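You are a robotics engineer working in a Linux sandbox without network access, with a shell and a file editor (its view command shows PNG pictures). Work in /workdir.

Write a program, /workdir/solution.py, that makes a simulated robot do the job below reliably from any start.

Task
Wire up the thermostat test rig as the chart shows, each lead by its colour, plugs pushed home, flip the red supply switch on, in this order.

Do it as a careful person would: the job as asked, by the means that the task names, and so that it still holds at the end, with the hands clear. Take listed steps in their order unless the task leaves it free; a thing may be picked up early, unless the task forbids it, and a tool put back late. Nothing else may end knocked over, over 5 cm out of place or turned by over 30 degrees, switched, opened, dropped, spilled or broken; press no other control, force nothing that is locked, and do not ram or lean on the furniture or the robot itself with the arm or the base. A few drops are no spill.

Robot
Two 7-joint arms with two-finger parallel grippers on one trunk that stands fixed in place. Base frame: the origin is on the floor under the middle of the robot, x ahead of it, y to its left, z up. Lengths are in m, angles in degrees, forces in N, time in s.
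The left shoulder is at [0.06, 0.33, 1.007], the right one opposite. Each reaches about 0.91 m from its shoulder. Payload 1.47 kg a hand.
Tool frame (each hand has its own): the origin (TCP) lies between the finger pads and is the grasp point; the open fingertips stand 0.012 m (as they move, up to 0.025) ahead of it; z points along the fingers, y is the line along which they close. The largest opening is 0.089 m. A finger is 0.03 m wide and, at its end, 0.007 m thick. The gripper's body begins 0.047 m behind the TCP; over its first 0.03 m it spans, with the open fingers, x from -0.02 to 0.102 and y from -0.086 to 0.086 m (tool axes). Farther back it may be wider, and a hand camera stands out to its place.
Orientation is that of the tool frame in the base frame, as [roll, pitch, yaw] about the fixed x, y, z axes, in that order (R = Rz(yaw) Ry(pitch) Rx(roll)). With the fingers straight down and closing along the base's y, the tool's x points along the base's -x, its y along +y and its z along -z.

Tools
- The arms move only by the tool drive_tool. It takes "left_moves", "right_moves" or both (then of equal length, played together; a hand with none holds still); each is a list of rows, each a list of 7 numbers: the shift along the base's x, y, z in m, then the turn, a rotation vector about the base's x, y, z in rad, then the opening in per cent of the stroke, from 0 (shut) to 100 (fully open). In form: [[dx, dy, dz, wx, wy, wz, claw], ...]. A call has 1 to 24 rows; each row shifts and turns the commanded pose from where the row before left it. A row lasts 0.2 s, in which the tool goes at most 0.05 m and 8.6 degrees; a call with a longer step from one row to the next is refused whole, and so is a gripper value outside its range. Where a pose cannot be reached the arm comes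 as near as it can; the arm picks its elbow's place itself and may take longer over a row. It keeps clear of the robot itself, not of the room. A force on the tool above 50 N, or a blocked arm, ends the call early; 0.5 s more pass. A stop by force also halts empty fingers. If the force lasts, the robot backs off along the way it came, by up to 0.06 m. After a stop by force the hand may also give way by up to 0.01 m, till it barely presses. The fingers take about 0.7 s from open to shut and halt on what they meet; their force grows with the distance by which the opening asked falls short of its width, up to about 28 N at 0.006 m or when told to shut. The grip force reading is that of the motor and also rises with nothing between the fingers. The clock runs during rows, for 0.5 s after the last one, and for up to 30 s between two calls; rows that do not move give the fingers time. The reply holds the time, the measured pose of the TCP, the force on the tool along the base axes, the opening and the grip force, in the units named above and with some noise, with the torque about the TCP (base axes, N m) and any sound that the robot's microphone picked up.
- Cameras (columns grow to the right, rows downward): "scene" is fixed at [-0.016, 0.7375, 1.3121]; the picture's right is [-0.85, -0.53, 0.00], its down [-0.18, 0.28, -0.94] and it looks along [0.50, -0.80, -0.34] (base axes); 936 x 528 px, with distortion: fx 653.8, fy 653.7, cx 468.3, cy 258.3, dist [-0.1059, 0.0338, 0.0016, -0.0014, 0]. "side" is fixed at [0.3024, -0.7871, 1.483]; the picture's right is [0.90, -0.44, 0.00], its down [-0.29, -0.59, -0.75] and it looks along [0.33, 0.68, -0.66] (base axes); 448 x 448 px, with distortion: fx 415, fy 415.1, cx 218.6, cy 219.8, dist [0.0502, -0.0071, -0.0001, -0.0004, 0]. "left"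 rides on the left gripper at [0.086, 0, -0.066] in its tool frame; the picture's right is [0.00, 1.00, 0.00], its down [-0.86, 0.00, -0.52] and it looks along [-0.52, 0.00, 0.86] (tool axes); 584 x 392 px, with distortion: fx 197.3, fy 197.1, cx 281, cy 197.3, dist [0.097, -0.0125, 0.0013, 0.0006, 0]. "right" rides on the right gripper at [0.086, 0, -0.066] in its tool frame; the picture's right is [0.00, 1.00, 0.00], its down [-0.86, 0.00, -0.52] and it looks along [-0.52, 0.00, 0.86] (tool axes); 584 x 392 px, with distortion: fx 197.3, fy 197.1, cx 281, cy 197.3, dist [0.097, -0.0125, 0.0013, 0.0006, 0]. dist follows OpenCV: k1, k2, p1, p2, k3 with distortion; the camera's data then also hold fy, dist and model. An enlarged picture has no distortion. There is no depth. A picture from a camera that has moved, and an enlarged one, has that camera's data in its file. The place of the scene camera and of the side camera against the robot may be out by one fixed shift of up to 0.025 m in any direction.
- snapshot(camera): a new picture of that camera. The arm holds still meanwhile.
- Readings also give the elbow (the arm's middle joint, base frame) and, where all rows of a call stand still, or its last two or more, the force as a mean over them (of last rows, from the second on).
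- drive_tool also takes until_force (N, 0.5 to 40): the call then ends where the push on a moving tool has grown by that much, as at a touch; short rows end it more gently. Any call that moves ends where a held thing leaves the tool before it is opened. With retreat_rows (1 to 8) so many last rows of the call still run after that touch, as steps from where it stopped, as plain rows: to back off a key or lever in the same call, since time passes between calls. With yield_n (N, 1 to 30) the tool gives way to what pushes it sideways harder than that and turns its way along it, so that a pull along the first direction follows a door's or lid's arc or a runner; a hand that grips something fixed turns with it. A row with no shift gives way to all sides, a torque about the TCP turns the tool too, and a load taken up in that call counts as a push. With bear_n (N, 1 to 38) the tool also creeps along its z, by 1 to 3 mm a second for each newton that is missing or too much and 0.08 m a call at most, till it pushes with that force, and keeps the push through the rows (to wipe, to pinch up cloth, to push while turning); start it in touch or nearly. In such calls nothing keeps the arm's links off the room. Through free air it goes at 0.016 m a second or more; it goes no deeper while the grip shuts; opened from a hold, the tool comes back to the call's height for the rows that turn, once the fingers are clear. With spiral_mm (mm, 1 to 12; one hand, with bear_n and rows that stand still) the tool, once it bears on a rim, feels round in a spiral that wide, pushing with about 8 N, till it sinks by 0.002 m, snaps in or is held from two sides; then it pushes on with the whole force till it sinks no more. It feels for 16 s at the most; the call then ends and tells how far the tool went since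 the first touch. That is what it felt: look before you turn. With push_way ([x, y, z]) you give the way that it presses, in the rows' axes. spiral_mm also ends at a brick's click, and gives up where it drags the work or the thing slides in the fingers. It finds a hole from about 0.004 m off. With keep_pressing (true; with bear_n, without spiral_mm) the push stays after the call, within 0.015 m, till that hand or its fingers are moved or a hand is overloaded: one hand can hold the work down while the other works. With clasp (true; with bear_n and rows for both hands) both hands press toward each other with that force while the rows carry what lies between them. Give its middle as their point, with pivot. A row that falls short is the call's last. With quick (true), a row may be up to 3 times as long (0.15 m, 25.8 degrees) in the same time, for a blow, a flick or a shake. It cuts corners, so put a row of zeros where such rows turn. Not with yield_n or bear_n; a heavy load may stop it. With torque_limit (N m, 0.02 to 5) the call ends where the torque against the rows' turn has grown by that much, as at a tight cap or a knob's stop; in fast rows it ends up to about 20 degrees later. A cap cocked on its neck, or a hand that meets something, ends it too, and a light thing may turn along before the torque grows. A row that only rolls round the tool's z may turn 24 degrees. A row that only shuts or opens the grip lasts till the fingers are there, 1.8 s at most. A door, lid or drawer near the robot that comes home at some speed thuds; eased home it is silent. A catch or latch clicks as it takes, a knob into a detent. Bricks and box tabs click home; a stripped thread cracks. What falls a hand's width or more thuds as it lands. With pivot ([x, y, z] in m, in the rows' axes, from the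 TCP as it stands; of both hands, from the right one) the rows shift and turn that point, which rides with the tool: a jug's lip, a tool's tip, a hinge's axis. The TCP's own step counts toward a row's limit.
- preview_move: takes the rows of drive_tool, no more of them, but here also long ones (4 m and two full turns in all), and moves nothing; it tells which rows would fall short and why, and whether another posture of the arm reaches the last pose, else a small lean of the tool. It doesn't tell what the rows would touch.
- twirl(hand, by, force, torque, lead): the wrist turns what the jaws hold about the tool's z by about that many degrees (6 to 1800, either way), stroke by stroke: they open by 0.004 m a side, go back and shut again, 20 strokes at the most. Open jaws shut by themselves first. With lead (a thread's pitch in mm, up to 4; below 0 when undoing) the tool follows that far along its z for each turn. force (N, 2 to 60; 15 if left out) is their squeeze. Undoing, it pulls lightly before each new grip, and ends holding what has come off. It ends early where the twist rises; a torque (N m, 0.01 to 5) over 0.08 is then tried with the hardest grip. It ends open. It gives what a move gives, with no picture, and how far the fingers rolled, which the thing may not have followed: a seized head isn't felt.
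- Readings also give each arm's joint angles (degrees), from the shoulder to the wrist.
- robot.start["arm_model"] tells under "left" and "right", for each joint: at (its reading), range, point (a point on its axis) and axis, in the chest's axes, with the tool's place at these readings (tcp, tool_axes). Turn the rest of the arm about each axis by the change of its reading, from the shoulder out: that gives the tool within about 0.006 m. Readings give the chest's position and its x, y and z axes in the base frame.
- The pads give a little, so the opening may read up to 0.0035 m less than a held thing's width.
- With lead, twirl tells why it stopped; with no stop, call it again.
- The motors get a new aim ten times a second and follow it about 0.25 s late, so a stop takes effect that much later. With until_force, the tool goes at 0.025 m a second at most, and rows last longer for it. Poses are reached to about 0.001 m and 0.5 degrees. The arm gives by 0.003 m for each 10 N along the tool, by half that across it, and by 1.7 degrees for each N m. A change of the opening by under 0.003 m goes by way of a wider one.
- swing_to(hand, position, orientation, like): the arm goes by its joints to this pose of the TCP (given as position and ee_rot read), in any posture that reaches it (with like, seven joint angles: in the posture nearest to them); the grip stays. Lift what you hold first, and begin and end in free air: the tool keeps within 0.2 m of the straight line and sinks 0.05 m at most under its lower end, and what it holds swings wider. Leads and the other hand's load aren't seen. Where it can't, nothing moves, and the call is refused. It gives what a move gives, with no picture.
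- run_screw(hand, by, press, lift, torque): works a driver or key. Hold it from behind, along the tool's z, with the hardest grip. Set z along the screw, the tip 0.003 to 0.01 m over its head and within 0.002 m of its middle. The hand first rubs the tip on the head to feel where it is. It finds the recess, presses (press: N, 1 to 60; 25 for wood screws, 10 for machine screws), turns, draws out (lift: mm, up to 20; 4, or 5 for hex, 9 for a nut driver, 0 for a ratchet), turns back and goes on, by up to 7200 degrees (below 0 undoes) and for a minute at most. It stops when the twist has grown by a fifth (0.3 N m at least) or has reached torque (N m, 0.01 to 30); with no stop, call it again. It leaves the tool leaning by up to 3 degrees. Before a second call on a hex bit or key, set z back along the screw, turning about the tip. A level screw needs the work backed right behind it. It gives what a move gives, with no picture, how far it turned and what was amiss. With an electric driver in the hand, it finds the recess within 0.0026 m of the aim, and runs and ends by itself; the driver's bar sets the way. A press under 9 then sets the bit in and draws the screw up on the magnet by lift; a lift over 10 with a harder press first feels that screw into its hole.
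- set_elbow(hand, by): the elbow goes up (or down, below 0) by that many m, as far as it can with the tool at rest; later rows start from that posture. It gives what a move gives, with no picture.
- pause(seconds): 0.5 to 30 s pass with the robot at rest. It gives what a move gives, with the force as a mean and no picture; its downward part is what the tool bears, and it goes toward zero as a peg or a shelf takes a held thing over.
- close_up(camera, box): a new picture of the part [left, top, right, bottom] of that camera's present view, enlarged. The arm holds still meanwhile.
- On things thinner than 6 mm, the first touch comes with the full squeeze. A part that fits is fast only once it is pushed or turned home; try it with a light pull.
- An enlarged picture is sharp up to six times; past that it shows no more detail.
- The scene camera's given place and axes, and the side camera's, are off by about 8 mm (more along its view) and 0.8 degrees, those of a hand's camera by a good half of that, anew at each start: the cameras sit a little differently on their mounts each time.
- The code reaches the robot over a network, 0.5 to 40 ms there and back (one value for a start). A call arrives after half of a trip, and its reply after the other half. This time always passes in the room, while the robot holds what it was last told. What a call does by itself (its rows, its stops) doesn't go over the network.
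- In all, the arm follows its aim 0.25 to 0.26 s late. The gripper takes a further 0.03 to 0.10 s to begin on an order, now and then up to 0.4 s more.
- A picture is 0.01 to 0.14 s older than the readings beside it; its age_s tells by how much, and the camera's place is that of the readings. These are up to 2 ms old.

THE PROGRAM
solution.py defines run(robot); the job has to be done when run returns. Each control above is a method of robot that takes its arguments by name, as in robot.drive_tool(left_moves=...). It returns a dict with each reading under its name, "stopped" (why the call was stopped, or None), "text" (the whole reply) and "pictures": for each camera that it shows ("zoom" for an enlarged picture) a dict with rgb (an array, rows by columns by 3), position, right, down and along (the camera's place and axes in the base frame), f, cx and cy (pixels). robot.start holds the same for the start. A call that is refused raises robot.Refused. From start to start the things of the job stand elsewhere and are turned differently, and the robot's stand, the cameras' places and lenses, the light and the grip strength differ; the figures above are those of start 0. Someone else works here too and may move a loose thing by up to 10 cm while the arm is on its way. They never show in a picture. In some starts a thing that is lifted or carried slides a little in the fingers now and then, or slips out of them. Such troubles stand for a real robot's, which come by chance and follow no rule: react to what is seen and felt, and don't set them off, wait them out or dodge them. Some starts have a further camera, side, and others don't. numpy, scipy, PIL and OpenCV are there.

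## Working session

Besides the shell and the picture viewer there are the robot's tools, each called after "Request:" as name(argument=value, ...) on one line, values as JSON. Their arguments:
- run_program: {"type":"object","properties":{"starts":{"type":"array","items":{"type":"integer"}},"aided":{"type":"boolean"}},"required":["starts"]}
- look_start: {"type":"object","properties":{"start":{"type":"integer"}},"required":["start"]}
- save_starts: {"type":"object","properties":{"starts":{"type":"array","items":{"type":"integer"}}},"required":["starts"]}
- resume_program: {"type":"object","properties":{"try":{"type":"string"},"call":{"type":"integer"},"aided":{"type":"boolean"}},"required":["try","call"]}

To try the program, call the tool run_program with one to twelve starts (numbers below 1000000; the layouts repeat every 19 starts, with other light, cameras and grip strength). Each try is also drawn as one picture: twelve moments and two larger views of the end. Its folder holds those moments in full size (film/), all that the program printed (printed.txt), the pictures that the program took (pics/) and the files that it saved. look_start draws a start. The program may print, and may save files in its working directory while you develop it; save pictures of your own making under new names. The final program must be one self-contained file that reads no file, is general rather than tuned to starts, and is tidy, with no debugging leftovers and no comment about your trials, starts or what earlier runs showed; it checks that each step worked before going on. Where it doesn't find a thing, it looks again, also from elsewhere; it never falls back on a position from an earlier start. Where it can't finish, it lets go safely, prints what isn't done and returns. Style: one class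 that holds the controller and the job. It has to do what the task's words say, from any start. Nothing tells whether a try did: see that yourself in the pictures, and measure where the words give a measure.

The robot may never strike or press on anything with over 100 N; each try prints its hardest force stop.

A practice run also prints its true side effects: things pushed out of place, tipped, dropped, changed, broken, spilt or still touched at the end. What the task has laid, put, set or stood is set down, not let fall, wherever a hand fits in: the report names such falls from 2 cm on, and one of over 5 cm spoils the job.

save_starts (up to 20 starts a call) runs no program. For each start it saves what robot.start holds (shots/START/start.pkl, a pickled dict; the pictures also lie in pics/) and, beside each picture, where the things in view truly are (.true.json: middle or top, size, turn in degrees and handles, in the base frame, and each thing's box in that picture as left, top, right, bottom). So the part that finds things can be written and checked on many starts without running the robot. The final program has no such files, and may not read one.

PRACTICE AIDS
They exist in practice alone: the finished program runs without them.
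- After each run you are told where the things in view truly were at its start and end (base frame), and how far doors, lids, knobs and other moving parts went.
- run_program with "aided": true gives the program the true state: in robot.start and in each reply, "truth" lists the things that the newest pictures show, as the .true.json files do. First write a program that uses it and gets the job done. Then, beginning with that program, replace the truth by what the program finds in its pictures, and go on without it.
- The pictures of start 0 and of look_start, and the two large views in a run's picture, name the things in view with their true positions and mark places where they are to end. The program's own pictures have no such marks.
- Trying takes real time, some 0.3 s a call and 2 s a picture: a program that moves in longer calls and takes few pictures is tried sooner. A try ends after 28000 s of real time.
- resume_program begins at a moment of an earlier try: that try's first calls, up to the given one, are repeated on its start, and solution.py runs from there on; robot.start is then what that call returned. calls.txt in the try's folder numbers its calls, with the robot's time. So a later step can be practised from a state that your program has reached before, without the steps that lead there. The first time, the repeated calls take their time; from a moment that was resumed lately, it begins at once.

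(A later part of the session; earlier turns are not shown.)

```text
[ 522.4 s] drawing the red lead into the open with the left hand
[ 541.1 s] the lead is caught
[ 558.7 s] sliding the red plug away from the rig with the right hand
[ 590.0 s] drawing the red lead into the open with the left hand
[ 603.6 s] something lies under the fingers
[ 627.2 s] drawing the red lead into the open with the left hand
[ 648.0 s] the lead is caught
[ 667.8 s] no hand reaches the red plug
[ 667.8 s] sliding the red plug away from the rig with the right hand
[ 695.5 s] sliding the red plug away from the rig with the right hand
[ 721.2 s] taking the red plug for thermostat POWER with the right hand
[ 768.4 s] the red plug is home in thermostat POWER
[ 775.5 s] taking the white plug for PROBE with the left hand
[ 815.5 s] the white plug is home in PROBE
[ 821.9 s] taking the white plug for thermostat PROBE with the right hand
[ 869.0 s] the white plug is home in thermostat PROBE
[ 900.5 s] pressing the plug in HEATER home
[ 977.9 s] the supply is switched on

start 395: the program ran to its end; ended at 646 s after 482 calls; force stops 0; side effects: none; picture: runs/041_start395/film.png
truly, at the start (base frame, m): red lead middle [0.52, -0.147, 0.743]; red plug middle [0.521, 0.073, 0.746], turned 95.0 degrees; red plug middle [0.518, -0.367, 0.746], turned 113.0 degrees; white lead middle [0.402, -0.125, 0.743]; white plug middle [0.391, 0.097, 0.746], turned 106.0 degrees; white plug middle [0.412, -0.348, 0.746], turned 98.0 degrees; orange lead middle [0.476, -0.149, 0.743]; orange plug middle [0.472, 0.071, 0.746], turned 127.0 degrees; orange plug middle [0.479, -0.37, 0.746], turned 111.0 degrees; blue lead middle [0.552, -0.083, 0.743]; blue plug middle [0.544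, 0.137, 0.746], turned 118.0 degrees; blue plug middle [0.559, -0.303, 0.746], turned 116.0 degrees; green lead middle [0.433, -0.051, 0.743]; green plug middle [0.432, 0.169, 0.746], turned 110.0 degrees; green plug middle [0.434, -0.271, 0.746], turned 99.0 degrees; red supply switch middle [0.659, 0.128, 0.825], turned to -12.0 degrees (shut -12.0, open 12.0)
truly, at the end (base frame, m): red lead middle [0.505, 0.053, 0.761]; red plug middle [0.615, 0.128, 0.786], turned -140.0 degrees; red plug middle [0.615, -0.029, 0.786], turned 26.0 degrees; white lead middle [0.501, -0.008, 0.763]; white plug middle [0.617, 0.037, 0.786], turned -111.0 degrees; white plug middle [0.617, -0.062, 0.786], turned -24.0 degrees; orange lead middle [0.504, -0.156, 0.762]; orange plug middle [0.615, -0.095, 0.786], turned 168.0 degrees; orange plug middle [0.615, -0.232, 0.785], turned -37.0 degrees; blue lead middle [0.508, -0.217, 0.762]; blue plug middle [0.615, -0.128, 0.785], turned 176.0 degrees; blue plug middle [0.615, -0.315, 0.786], turned -97.0 degrees; green lead middle [0.513, -0.278, 0.765]; green plug middle [0.615, -0.161, 0.785], turned 161.0 degrees; green plug middle [0.615, -0.392, 0.786], turned 163.0 degrees; red supply switch middle [0.661, 0.128, 0.825], turned to 12.0 degrees (shut -12.0, open 12.0)
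truly, parts that move: red supply switch turns from -12 (shut) to 12 (open) degrees: -12 at the start, -12 to 12 on the way, 12 at the end
[  59.2 s] chart: red joins 12 V SUPPLY and thermostat POWER
[  59.2 s] chart: white joins PROBE and thermostat PROBE
[  59.2 s] chart: orange joins thermostat HEAT and HEATER
[  59.2 s] chart: blue joins thermostat COOL and FAN
[  59.2 s] chart: green joins thermostat ALARM and ALARM
[  67.0 s] taking the green plug for thermostat ALARM with the left hand
[ 116.8 s] the green plug is home in thermostat ALARM
[ 120.5 s] taking the blue plug for thermostat COOL with the left hand
[ 162.0 s] the blue plug is home in thermostat COOL
[ 166.4 s] taking the orange plug for thermostat HEAT with the left hand
[ 208.2 s] the orange plug is home in thermostat HEAT
[ 215.4 s] taking the orange plug for HEATER with the right hand
[ 256.5 s] the orange plug is home in HEATER
[ 260.5 s] taking the blue plug for FAN with the right hand
[ 297.5 s] the blue plug is home in FAN
[ 306.2 s] taking the green plug for ALARM with the right hand
[ 342.5 s] the green plug is home in ALARM
[ 350.6 s] taking the red plug for 12 V SUPPLY with the left hand
[ 391.5 s] the red plug is home in 12 V SUPPLY
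[ 402.4 s] drawing the red lead into the open with the left hand
[ 448.4 s] taking the red plug for thermostat POWER with the right hand
[ 488.7 s] the red plug is home in thermostat POWER
[ 494.6 s] taking the white plug for PROBE with the left hand
[ 532.8 s] the white plug is home in PROBE
[ 539.1 s] taking the white plug for thermostat PROBE with the right hand
[ 587.2 s] the white plug is home in thermostat PROBE
[ 643.4 s] the supply is switched on

start 396: the program ran to its end; ended at 694 s after 497 calls; force stops 0; side effects: none; picture: runs/041_start396/film.png
truly, at the start (base frame, m): red lead middle [0.655, -0.168, 0.743]; red plug middle [0.68, 0.05, 0.746], turned 5.0 degrees; red plug middle [0.63, -0.387, 0.746], turned 178.0 degrees; white lead middle [0.492, -0.249, 0.743]; white plug middle [0.483, -0.027, 0.746], turned 106.0 degrees; white plug middle [0.5, -0.472, 0.746], turned 98.0 degrees; orange lead middle [0.581, -0.197, 0.745]; orange plug middle [0.593, 0.021, 0.746], turned 138.0 degrees; orange plug middle [0.601, -0.415, 0.747], turned 102.0 degrees; blue lead middle [0.657, -0.284, 0.743]; blue plug middle [0.666, -0.065, 0.746], turned 92.0 degrees; blue plug middle [0.64, -0.504, 0.746], turned 121.0 degrees; green lead middle [0.587, -0.279, 0.743]; green plug middle [0.606, -0.061, 0.746], turned 170.0 degrees; green plug middle [0.569, -0.497, 0.746], turned 133.0 degrees; red supply switch middle [0.759, 0.028, 0.825], turned to -12.0 degrees (shut -12.0, open 12.0)
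truly, at the end (base frame, m): red lead middle [0.61, -0.035, 0.76]; red plug middle [0.715, 0.028, 0.785], turned -169.0 degrees; red plug middle [0.715, -0.129, 0.786], turned 8.0 degrees; white lead middle [0.602, -0.109, 0.763]; white plug middle [0.718, -0.063, 0.786], turned 177.0 degrees; white plug middle [0.718, -0.162, 0.786], turned 46.0 degrees; orange lead middle [0.607, -0.273, 0.765]; orange plug middle [0.715, -0.195, 0.786], turned 61.0 degrees; orange plug middle [0.715, -0.332, 0.786], turned 67.0 degrees; blue lead middle [0.615, -0.307, 0.764]; blue plug middle [0.715, -0.228, 0.786], turned 8.0 degrees; blue plug middle [0.715, -0.415, 0.786], turned 88.0 degrees; green lead middle [0.622, -0.354, 0.763]; green plug middle [0.715, -0.261, 0.786], turned 85.0 degrees; green plug middle [0.715, -0.492, 0.785], turned 16.0 degrees; red supply switch middle [0.761, 0.028, 0.825], turned to 12.0 degrees (shut -12.0, open 12.0)
truly, parts that move: red supply switch turns from -12 (shut) to 12 (open) degrees: -12 at the start, -12 to 12 on the way, 12 at the end
[  58.7 s] chart: red joins 12 V SUPPLY and thermostat POWER
[  58.7 s] chart: white joins PROBE and thermostat PROBE
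[  58.7 s] chart: orange joins thermostat HEAT and HEATER
[  58.7 s] chart: blue joins thermostat COOL and FAN
[  58.7 s] chart: green joins thermostat ALARM and ALARM
[  70.6 s] taking the green plug for thermostat ALARM with the right hand
[ 114.8 s] the green plug is home in thermostat ALARM
[ 131.5 s] taking the blue plug for thermostat COOL with the right hand
[ 171.5 s] the blue plug is home in thermostat COOL
[ 188.8 s] taking the orange plug for thermostat HEAT with the right hand
[ 228.2 s] the orange plug is home in thermostat HEAT
[ 237.8 s] taking the orange plug for HEATER with the right hand
[ 274.5 s] the orange plug is home in HEATER
[ 278.7 s] taking the blue plug for FAN with the right hand
[ 319.8 s] the blue plug is home in FAN
[ 324.9 s] taking the green plug for ALARM with the right hand
[ 366.0 s] the green plug is home in ALARM
[ 375.2 s] taking the red plug for 12 V SUPPLY with the left hand
[ 390.0 s] laying the red plug down for a new grip
[ 413.9 s] taking the red plug for 12 V SUPPLY with the left hand
[ 447.3 s] the red plug is home in 12 V SUPPLY
[ 457.7 s] drawing the red lead into the open with the left hand
[ 500.4 s] taking the red plug for thermostat POWER with the right hand
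[ 535.9 s] the red plug is home in thermostat POWER
[ 543.7 s] taking the white plug for PROBE with the left hand
[ 586.8 s] the white plug is home in PROBE
[ 593.4 s] taking the white plug for thermostat PROBE with the right hand
[ 640.0 s] the white plug is home in thermostat PROBE
[ 691.2 s] the supply is switched on

start 397: the program ran to its end; ended at 698 s after 490 calls; force stops 0; side effects: none; picture: runs/041_start397/film.png
truly, at the start (base frame, m): red lead middle [0.529, -0.072, 0.743]; red plug middle [0.519, 0.148, 0.746], turned 98.0 degrees; red plug middle [0.537, -0.292, 0.746], turned 90.0 degrees; white lead middle [0.413, -0.062, 0.743]; white plug middle [0.408, 0.16, 0.746], turned 151.0 degrees; white plug middle [0.418, -0.285, 0.746], turned 92.0 degrees; orange lead middle [0.496, -0.118, 0.743]; orange plug middle [0.488, 0.102, 0.746], turned 128.0 degrees; orange plug middle [0.503, -0.339, 0.746], turned 112.0 degrees; blue lead middle [0.546, -0.143, 0.743]; blue plug middle [0.541, 0.077, 0.746], turned 116.0 degrees; blue plug middle [0.55, -0.364, 0.746], turned 117.0 degrees; green lead middle [0.423, -0.182, 0.743]; green plug middle [0.444, 0.037, 0.746], turned 45.0 degrees; green plug middle [0.4, -0.401, 0.746], turned 15.0 degrees; red supply switch middle [0.659, 0.128, 0.825], turned to -12.0 degrees (shut -12.0, open 12.0)
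truly, at the end (base frame, m): red lead middle [0.51, 0.065, 0.761]; red plug middle [0.615, 0.128, 0.786], turned 125.0 degrees; red plug middle [0.615, -0.029, 0.786], turned -161.0 degrees; white lead middle [0.503, -0.007, 0.763]; white plug middle [0.617, 0.037, 0.786], turned 145.0 degrees; white plug middle [0.617, -0.062, 0.786], turned 106.0 degrees; orange lead middle [0.503, -0.164, 0.762]; orange plug middle [0.615, -0.095, 0.786], turned -136.0 degrees; orange plug middle [0.615, -0.232, 0.786], turned -51.0 degrees; blue lead middle [0.508, -0.217, 0.763]; blue plug middle [0.615, -0.128, 0.786], turned -132.0 degrees; blue plug middle [0.615, -0.315, 0.786], turned 164.0 degrees; green lead middle [0.512, -0.277, 0.766]; green plug middle [0.615, -0.161, 0.786], turned 151.0 degrees; green plug middle [0.615, -0.392, 0.786], turned 177.0 degrees; red supply switch middle [0.661, 0.128, 0.825], turned to 12.0 degrees (shut -12.0, open 12.0)
truly, parts that move: red supply switch turns from -12 (shut) to 12 (open) degrees: -12 at the start, -12 to 12 on the way, 12 at the end
[  58.8 s] chart: red joins 12 V SUPPLY and thermostat POWER
[  58.8 s] chart: white joins PROBE and thermostat PROBE
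[  58.8 s] chart: orange joins thermostat HEAT and HEATER
[  58.8 s] chart: blue joins thermostat COOL and FAN
[  58.8 s] chart: green joins thermostat ALARM and ALARM
[  66.1 s] taking the green plug for thermostat ALARM with the left hand
[ 110.6 s] the green plug is home in thermostat ALARM
[ 115.0 s] taking the blue plug for thermostat COOL with the left hand
[ 157.0 s] the blue plug is home in thermostat COOL
[ 161.4 s] taking the orange plug for thermostat HEAT with the left hand
[ 205.5 s] the orange plug is home in thermostat HEAT
[ 214.0 s] taking the orange plug for HEATER with the right hand
[ 252.9 s] the orange plug is home in HEATER
[ 257.1 s] taking the blue plug for FAN with the right hand
[ 297.8 s] the blue plug is home in FAN
[ 306.6 s] taking the green plug for ALARM with the right hand
[ 344.6 s] the green plug is home in ALARM
[ 353.0 s] taking the red plug for 12 V SUPPLY with the left hand
[ 394.4 s] the red plug is home in 12 V SUPPLY
[ 406.2 s] drawing the red lead into the open with the left hand
[ 451.8 s] taking the red plug for thermostat POWER with the right hand
[ 495.6 s] the red plug is home in thermostat POWER
[ 502.8 s] taking the white plug for PROBE with the left hand
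[ 545.5 s] the white plug is home in PROBE
[ 554.9 s] drawing the white lead into the open with the left hand
[ 591.4 s] taking the white plug for thermostat PROBE with the right hand
[ 634.5 s] the white plug is home in thermostat PROBE
[ 695.0 s] the supply is switched on
```

```bash
cd /workdir && md5sum solution.py core_v12.py && wc -l solution.py && ls runs | tail -15 && ls runs/041_start394 && python -c "import ast;ast.parse(open('solution.py').read());print('ok')" && grep -n "open(\|import \|^class \|^def " solution.py
```

```text
fc5c79a3aa332277d936bb74c1597a86  solution.py
fc5c79a3aa332277d936bb74c1597a86  core_v12.py
1536 solution.py
039_start325
039_start328
039_start340
041_start380
041_start381
041_start382
041_start383
041_start384
041_start385
041_start386
041_start387
041_start394
041_start395
041_start396
041_start397
calls.txt
film
film.png
pics
printed.txt
solution.py
ok
9:from itertools import product
10:from types import SimpleNamespace as Record
12:import cv2
13:import numpy as np
14:from scipy.ndimage import gaussian_filter1d
15:from scipy.optimize import least_squares, minimize
16:from scipy.spatial import cKDTree
17:from scipy.spatial.transform import Rotation
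91:def turn(yaw, pitch=0.0, lean=0.0):
96:def tool_axes(pose):
100:def shifted(pose, x=0.0, y=0.0, z=0.0):
104:def raised(pose, by):
109:def wrap(angle):
113:def length(vectors):
117:def unit(vectors):
121:def bearing(vectors):
125:def grid(xs, ys, zs):
129:def project(view, points):
142:def sample(view, image, points):
148:def at_height(eye, points, z):
154:def map_points(mask):
159:def map_values(image, points):
164:def outside(points, area):
169:def crowding(points, places, radius):
174:def likeness(rgb, colour, sheen=0.0):
189:def background(image, size=45):
194:class RigWirer:
1535:def run(robot):
```

View /workdir/runs/041_start394/film.png

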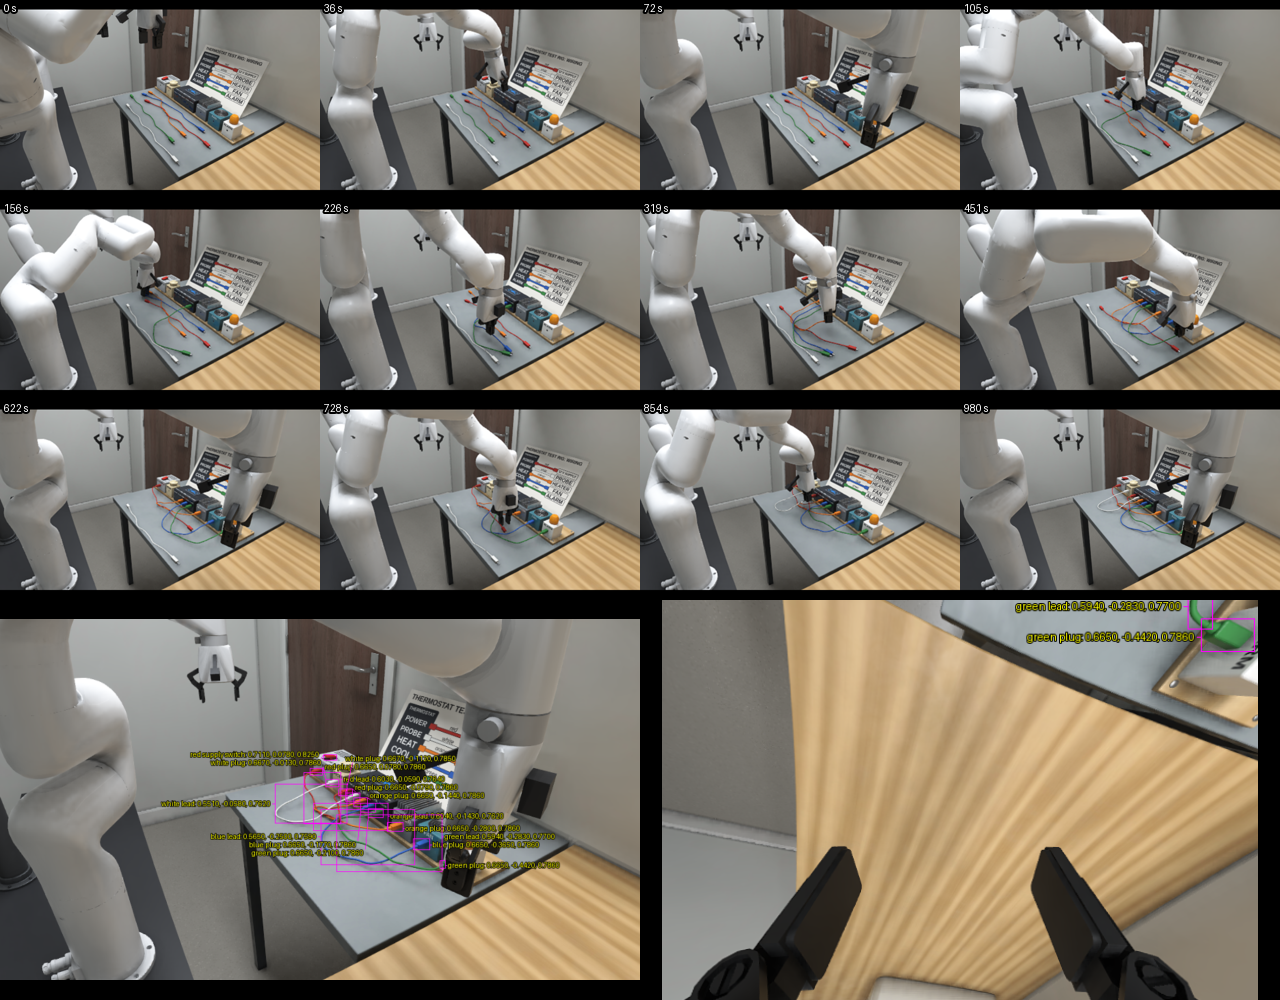

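```bash
cd /workdir && md5sum runs/041_start*/solution.py | awk '{print $1}' | sort | uniq -c && for d in runs/041_start*; do echo "== $d"; cat $d/printed.txt | cut -c1-170 | tail -22; done
```

```text
     12 fc5c79a3aa332277d936bb74c1597a86
== runs/041_start380
[ 122.9 s] the green plug is home in thermostat ALARM
[ 141.0 s] taking the blue plug for thermostat COOL with the right hand
[ 187.4 s] the blue plug is home in thermostat COOL
[ 204.5 s] drawing the blue lead into the open with the right hand
[ 250.1 s] taking the orange plug for thermostat HEAT with the right hand
[ 295.3 s] the orange plug is home in thermostat HEAT
[ 304.9 s] taking the orange plug for HEATER with the right hand
[ 344.5 s] the orange plug is home in HEATER
[ 348.7 s] taking the blue plug for FAN with the right hand
[ 387.6 s] the blue plug is home in FAN
[ 392.6 s] taking the green plug for ALARM with the right hand
[ 434.6 s] the green plug is home in ALARM
[ 454.6 s] taking the red plug for 12 V SUPPLY with the left hand
[ 492.0 s] the red plug is home in 12 V SUPPLY
[ 502.3 s] drawing the red lead into the open with the left hand
[ 543.6 s] taking the red plug for thermostat POWER with the right hand
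[ 584.1 s] the red plug is home in thermostat POWER
[ 603.9 s] taking the white plug for PROBE with the left hand
[ 646.2 s] the white plug is home in PROBE
[ 654.1 s] taking the white plug for thermostat PROBE with the right hand
[ 705.0 s] the white plug is home in thermostat PROBE
[ 757.6 s] the supply is switched on
== runs/041_start381
[ 146.9 s] the blue plug is home in thermostat COOL
[ 150.6 s] taking the orange plug for thermostat HEAT with the left hand
[ 194.3 s] the orange plug is home in thermostat HEAT
[ 201.5 s] drawing the orange lead into the open with the right hand
[ 240.4 s] taking the orange plug for HEATER with the right hand
[ 279.5 s] the orange plug is home in HEATER
[ 283.6 s] taking the blue plug for FAN with the right hand
[ 319.0 s] the blue plug is home in FAN
[ 326.1 s] taking the green plug for ALARM with the right hand
[ 364.3 s] the green plug is home in ALARM
[ 372.1 s] taking the red plug for 12 V SUPPLY with the left hand
[ 406.8 s] the red plug is home in 12 V SUPPLY
[ 417.1 s] drawing the red lead into the open with the left hand
[ 459.1 s] taking the red plug for thermostat POWER with the right hand
[ 499.3 s] the red plug is home in thermostat POWER
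[ 506.4 s] taking the white plug for PROBE with the left hand
[ 548.3 s] the white plug is home in PROBE
[ 558.4 s] drawing the white lead into the open with the left hand
[ 596.8 s] drawing the white lead into the open with the left hand
[ 642.8 s] taking the white plug for thermostat PROBE with the right hand
[ 682.5 s] the white plug is home in thermostat PROBE
[ 740.7 s] the supply is switched on
== runs/041_start382
[ 287.8 s] taking the orange plug for HEATER with the right hand
[ 326.3 s] the orange plug is home in HEATER
[ 330.5 s] taking the blue plug for FAN with the right hand
[ 365.5 s] the blue plug is home in FAN
[ 371.3 s] taking the green plug for ALARM with the right hand
[ 408.5 s] the green plug is home in ALARM
[ 416.4 s] taking the red plug for 12 V SUPPLY with the left hand
[ 456.8 s] the red plug is home in 12 V SUPPLY
[ 465.9 s] drawing the red lead into the open with the left hand
[ 508.1 s] taking the red plug for thermostat POWER with the right hand
[ 543.5 s] the red plug is home in thermostat POWER
[ 551.1 s] taking the white plug for PROBE with the left hand
[ 592.4 s] the white plug is home in PROBE
[ 603.0 s] drawing the white lead into the open with the right hand
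[ 616.2 s] something lies under the fingers
[ 625.1 s] drawing the white lead into the open with the left hand
[ 668.7 s] taking the white plug for thermostat PROBE with the right hand
[ 684.6 s] laying the white plug down for a new grip
[ 723.0 s] drawing the white lead into the open with the left hand
[ 763.9 s] taking the white plug for thermostat PROBE with the right hand
[ 803.9 s] the white plug is home in thermostat PROBE
[ 857.1 s] the supply is switched on
== runs/041_start383
[ 253.4 s] the blue plug is home in thermostat COOL
[ 257.2 s] taking the orange plug for thermostat HEAT with the left hand
[ 303.3 s] the orange plug is home in thermostat HEAT
[ 310.1 s] taking the orange plug for HEATER with the right hand
[ 350.5 s] the orange plug is home in HEATER
[ 355.1 s] taking the blue plug for FAN with the right hand
[ 370.5 s] laying the blue plug down for a new grip
[ 393.0 s] taking the blue plug for FAN with the right hand
[ 424.1 s] the blue plug is home in FAN
[ 427.9 s] taking the green plug for ALARM with the right hand
[ 465.4 s] the green plug is home in ALARM
[ 473.2 s] taking the red plug for 12 V SUPPLY with the left hand
[ 512.4 s] the red plug is home in 12 V SUPPLY
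[ 522.8 s] drawing the red lead into the open with the left hand
[ 573.1 s] drawing the red lead into the open with the left hand
[ 609.0 s] taking the red plug for thermostat POWER with the right hand
[ 648.0 s] the red plug is home in thermostat POWER
[ 656.0 s] taking the white plug for PROBE with the left hand
[ 694.6 s] the white plug is home in PROBE
[ 701.2 s] taking the white plug for thermostat PROBE with the right hand
[ 749.1 s] the white plug is home in thermostat PROBE
[ 807.1 s] the supply is switched on
== runs/041_start384
[ 162.6 s] taking the orange plug for thermostat HEAT with the left hand
[ 207.9 s] the orange plug is home in thermostat HEAT
[ 215.1 s] taking the orange plug for HEATER with the right hand
[ 227.1 s] something lies under the fingers
[ 236.4 s] drawing the orange lead into the open with the left hand
[ 274.3 s] taking the orange plug for HEATER with the right hand
[ 310.8 s] the orange plug is home in HEATER
[ 315.2 s] taking the blue plug for FAN with the right hand
[ 352.9 s] the blue plug is home in FAN
[ 361.8 s] taking the green plug for ALARM with the right hand
[ 395.6 s] the green plug is home in ALARM
[ 403.8 s] taking the red plug for 12 V SUPPLY with the left hand
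[ 444.0 s] the red plug is home in 12 V SUPPLY
[ 453.4 s] drawing the red lead into the open with the left hand
[ 498.0 s] taking the red plug for thermostat POWER with the right hand
[ 538.0 s] the red plug is home in thermostat POWER
[ 545.3 s] taking the white plug for PROBE with the left hand
[ 591.4 s] the white plug is home in PROBE
[ 602.1 s] drawing the white lead into the open with the left hand
[ 641.1 s] taking the white plug for thermostat PROBE with the right hand
[ 682.7 s] the white plug is home in thermostat PROBE
[ 739.4 s] the supply is switched on
== runs/041_start385
[ 311.8 s] the orange plug is home in thermostat HEAT
[ 318.4 s] taking the orange plug for HEATER with the right hand
[ 354.7 s] the orange plug is home in HEATER
[ 358.7 s] taking the blue plug for FAN with the right hand
[ 395.4 s] the blue plug is home in FAN
[ 419.7 s] taking the green plug for ALARM with the right hand
[ 431.3 s] laying the green plug down for a new grip
[ 454.6 s] taking the green plug for ALARM with the right hand
[ 490.5 s] the green plug is home in ALARM
[ 498.2 s] taking the red plug for 12 V SUPPLY with the left hand
[ 510.5 s] laying the red plug down for a new grip
[ 531.8 s] taking the red plug for 12 V SUPPLY with the left hand
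[ 566.4 s] the red plug is home in 12 V SUPPLY
[ 576.7 s] drawing the red lead into the open with the left hand
[ 621.2 s] taking the red plug for thermostat POWER with the right hand
[ 659.2 s] the red plug is home in thermostat POWER
[ 666.6 s] taking the white plug for PROBE with the left hand
[ 707.8 s] the white plug is home in PROBE
[ 717.6 s] drawing the white lead into the open with the left hand
[ 760.1 s] taking the white plug for thermostat PROBE with the right hand
[ 805.7 s] the white plug is home in thermostat PROBE
[ 865.0 s] the supply is switched on
== runs/041_start386
[ 181.5 s] the blue plug is home in thermostat COOL
[ 194.1 s] taking the orange plug for thermostat HEAT with the left hand
[ 235.3 s] the orange plug is home in thermostat HEAT
[ 242.3 s] taking the orange plug for HEATER with the right hand
[ 255.4 s] something lies under the fingers
[ 259.9 s] drawing the orange lead into the open with the right hand
[ 297.5 s] taking the orange plug for HEATER with the right hand
[ 336.9 s] the orange plug is home in HEATER
[ 343.4 s] taking the blue plug for FAN with the right hand
[ 380.8 s] the blue plug is home in FAN
[ 386.9 s] taking the green plug for ALARM with the right hand
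[ 420.7 s] the green plug is home in ALARM
[ 428.9 s] taking the red plug for 12 V SUPPLY with the left hand
[ 471.6 s] the red plug is home in 12 V SUPPLY
[ 482.6 s] drawing the red lead into the open with the left hand
[ 526.7 s] taking the red plug for thermostat POWER with the right hand
[ 566.3 s] the red plug is home in thermostat POWER
[ 574.1 s] taking the white plug for PROBE with the left hand
[ 616.2 s] the white plug is home in PROBE
[ 622.1 s] taking the white plug for thermostat PROBE with the right hand
[ 666.4 s] the white plug is home in thermostat PROBE
[ 723.0 s] the supply is switched on
== runs/041_start387
[  70.1 s] taking the green plug for thermostat ALARM with the left hand
[ 117.9 s] the green plug is home in thermostat ALARM
[ 122.2 s] taking the blue plug for thermostat COOL with the left hand
[ 166.6 s] the blue plug is home in thermostat COOL
[ 170.3 s] taking the orange plug for thermostat HEAT with the left hand
[ 216.2 s] the orange plug is home in thermostat HEAT
[ 223.4 s] taking the orange plug for HEATER with the right hand
[ 260.5 s] the orange plug is home in HEATER
[ 264.3 s] taking the blue plug for FAN with the right hand
[ 305.6 s] the blue plug is home in FAN
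[ 312.7 s] taking the green plug for ALARM with the right hand
[ 349.6 s] the green plug is home in ALARM
[ 357.6 s] taking the red plug for 12 V SUPPLY with the left hand
[ 396.1 s] the red plug is home in 12 V SUPPLY
[ 406.4 s] drawing the red lead into the open with the left hand
[ 450.3 s] taking the red plug for thermostat POWER with the right hand
[ 494.4 s] the red plug is home in thermostat POWER
[ 501.2 s] taking the white plug for PROBE with the left hand
[ 545.5 s] the white plug is home in PROBE
[ 552.2 s] taking the white plug for thermostat PROBE with the right hand
[ 600.5 s] the white plug is home in thermostat PROBE
[ 657.4 s] the supply is switched on
== runs/041_start394
[ 423.2 s] taking the green plug for ALARM with the right hand
[ 463.3 s] the green plug is home in ALARM
[ 471.8 s] taking the red plug for 12 V SUPPLY with the left hand
[ 511.9 s] the red plug is home in 12 V SUPPLY
[ 522.4 s] drawing the red lead into the open with the left hand
[ 541.1 s] the lead is caught
[ 558.7 s] sliding the red plug away from the rig with the right hand
[ 590.0 s] drawing the red lead into the open with the left hand
[ 603.6 s] something lies under the fingers
[ 627.2 s] drawing the red lead into the open with the left hand
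[ 648.0 s] the lead is caught
[ 667.8 s] no hand reaches the red plug
[ 667.8 s] sliding the red plug away from the rig with the right hand
[ 695.5 s] sliding the red plug away from the rig with the right hand
[ 721.2 s] taking the red plug for thermostat POWER with the right hand
[ 768.4 s] the red plug is home in thermostat POWER
[ 775.5 s] taking the white plug for PROBE with the left hand
[ 815.5 s] the white plug is home in PROBE
[ 821.9 s] taking the white plug for thermostat PROBE with the right hand
[ 869.0 s] the white plug is home in thermostat PROBE
[ 900.5 s] pressing the plug in HEATER home
[ 977.9 s] the supply is switched on
== runs/041_start395
[  67.0 s] taking the green plug for thermostat ALARM with the left hand
[ 116.8 s] the green plug is home in thermostat ALARM
[ 120.5 s] taking the blue plug for thermostat COOL with the left hand
[ 162.0 s] the blue plug is home in thermostat COOL
[ 166.4 s] taking the orange plug for thermostat HEAT with the left hand
[ 208.2 s] the orange plug is home in thermostat HEAT
[ 215.4 s] taking the orange plug for HEATER with the right hand
[ 256.5 s] the orange plug is home in HEATER
[ 260.5 s] taking the blue plug for FAN with the right hand
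[ 297.5 s] the blue plug is home in FAN
[ 306.2 s] taking the green plug for ALARM with the right hand
[ 342.5 s] the green plug is home in ALARM
[ 350.6 s] taking the red plug for 12 V SUPPLY with the left hand
[ 391.5 s] the red plug is home in 12 V SUPPLY
[ 402.4 s] drawing the red lead into the open with the left hand
[ 448.4 s] taking the red plug for thermostat POWER with the right hand
[ 488.7 s] the red plug is home in thermostat POWER
[ 494.6 s] taking the white plug for PROBE with the left hand
[ 532.8 s] the white plug is home in PROBE
[ 539.1 s] taking the white plug for thermostat PROBE with the right hand
[ 587.2 s] the white plug is home in thermostat PROBE
[ 643.4 s] the supply is switched on
== runs/041_start396
[ 131.5 s] taking the blue plug for thermostat COOL with the right hand
[ 171.5 s] the blue plug is home in thermostat COOL
[ 188.8 s] taking the orange plug for thermostat HEAT with the right hand
[ 228.2 s] the orange plug is home in thermostat HEAT
[ 237.8 s] taking the orange plug for HEATER with the right hand
[ 274.5 s] the orange plug is home in HEATER
[ 278.7 s] taking the blue plug for FAN with the right hand
[ 319.8 s] the blue plug is home in FAN
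[ 324.9 s] taking the green plug for ALARM with the right hand
[ 366.0 s] the green plug is home in ALARM
[ 375.2 s] taking the red plug for 12 V SUPPLY with the left hand
[ 390.0 s] laying the red plug down for a new grip
[ 413.9 s] taking the red plug for 12 V SUPPLY with the left hand
[ 447.3 s] the red plug is home in 12 V SUPPLY
[ 457.7 s] drawing the red lead into the open with the left hand
[ 500.4 s] taking the red plug for thermostat POWER with the right hand
[ 535.9 s] the red plug is home in thermostat POWER
[ 543.7 s] taking the white plug for PROBE with the left hand
[ 586.8 s] the white plug is home in PROBE
[ 593.4 s] taking the white plug for thermostat PROBE with the right hand
[ 640.0 s] the white plug is home in thermostat PROBE
[ 691.2 s] the supply is switched on
== runs/041_start397
[ 110.6 s] the green plug is home in thermostat ALARM
[ 115.0 s] taking the blue plug for thermostat COOL with the left hand
[ 157.0 s] the blue plug is home in thermostat COOL
[ 161.4 s] taking the orange plug for thermostat HEAT with the left hand
[ 205.5 s] the orange plug is home in thermostat HEAT
[ 214.0 s] taking the orange plug for HEATER with the right hand
[ 252.9 s] the orange plug is home in HEATER
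[ 257.1 s] taking the blue plug for FAN with the right hand
[ 297.8 s] the blue plug is home in FAN
[ 306.6 s] taking the green plug for ALARM with the right hand
[ 344.6 s] the green plug is home in ALARM
[ 353.0 s] taking the red plug for 12 V SUPPLY with the left hand
[ 394.4 s] the red plug is home in 12 V SUPPLY
[ 406.2 s] drawing the red lead into the open with the left hand
[ 451.8 s] taking the red plug for thermostat POWER with the right hand
[ 495.6 s] the red plug is home in thermostat POWER
[ 502.8 s] taking the white plug for PROBE with the left hand
[ 545.5 s] the white plug is home in PROBE
[ 554.9 s] drawing the white lead into the open with the left hand
[ 591.4 s] taking the white plug for thermostat PROBE with the right hand
[ 634.5 s] the white plug is home in thermostat PROBE
[ 695.0 s] the supply is switched on
```

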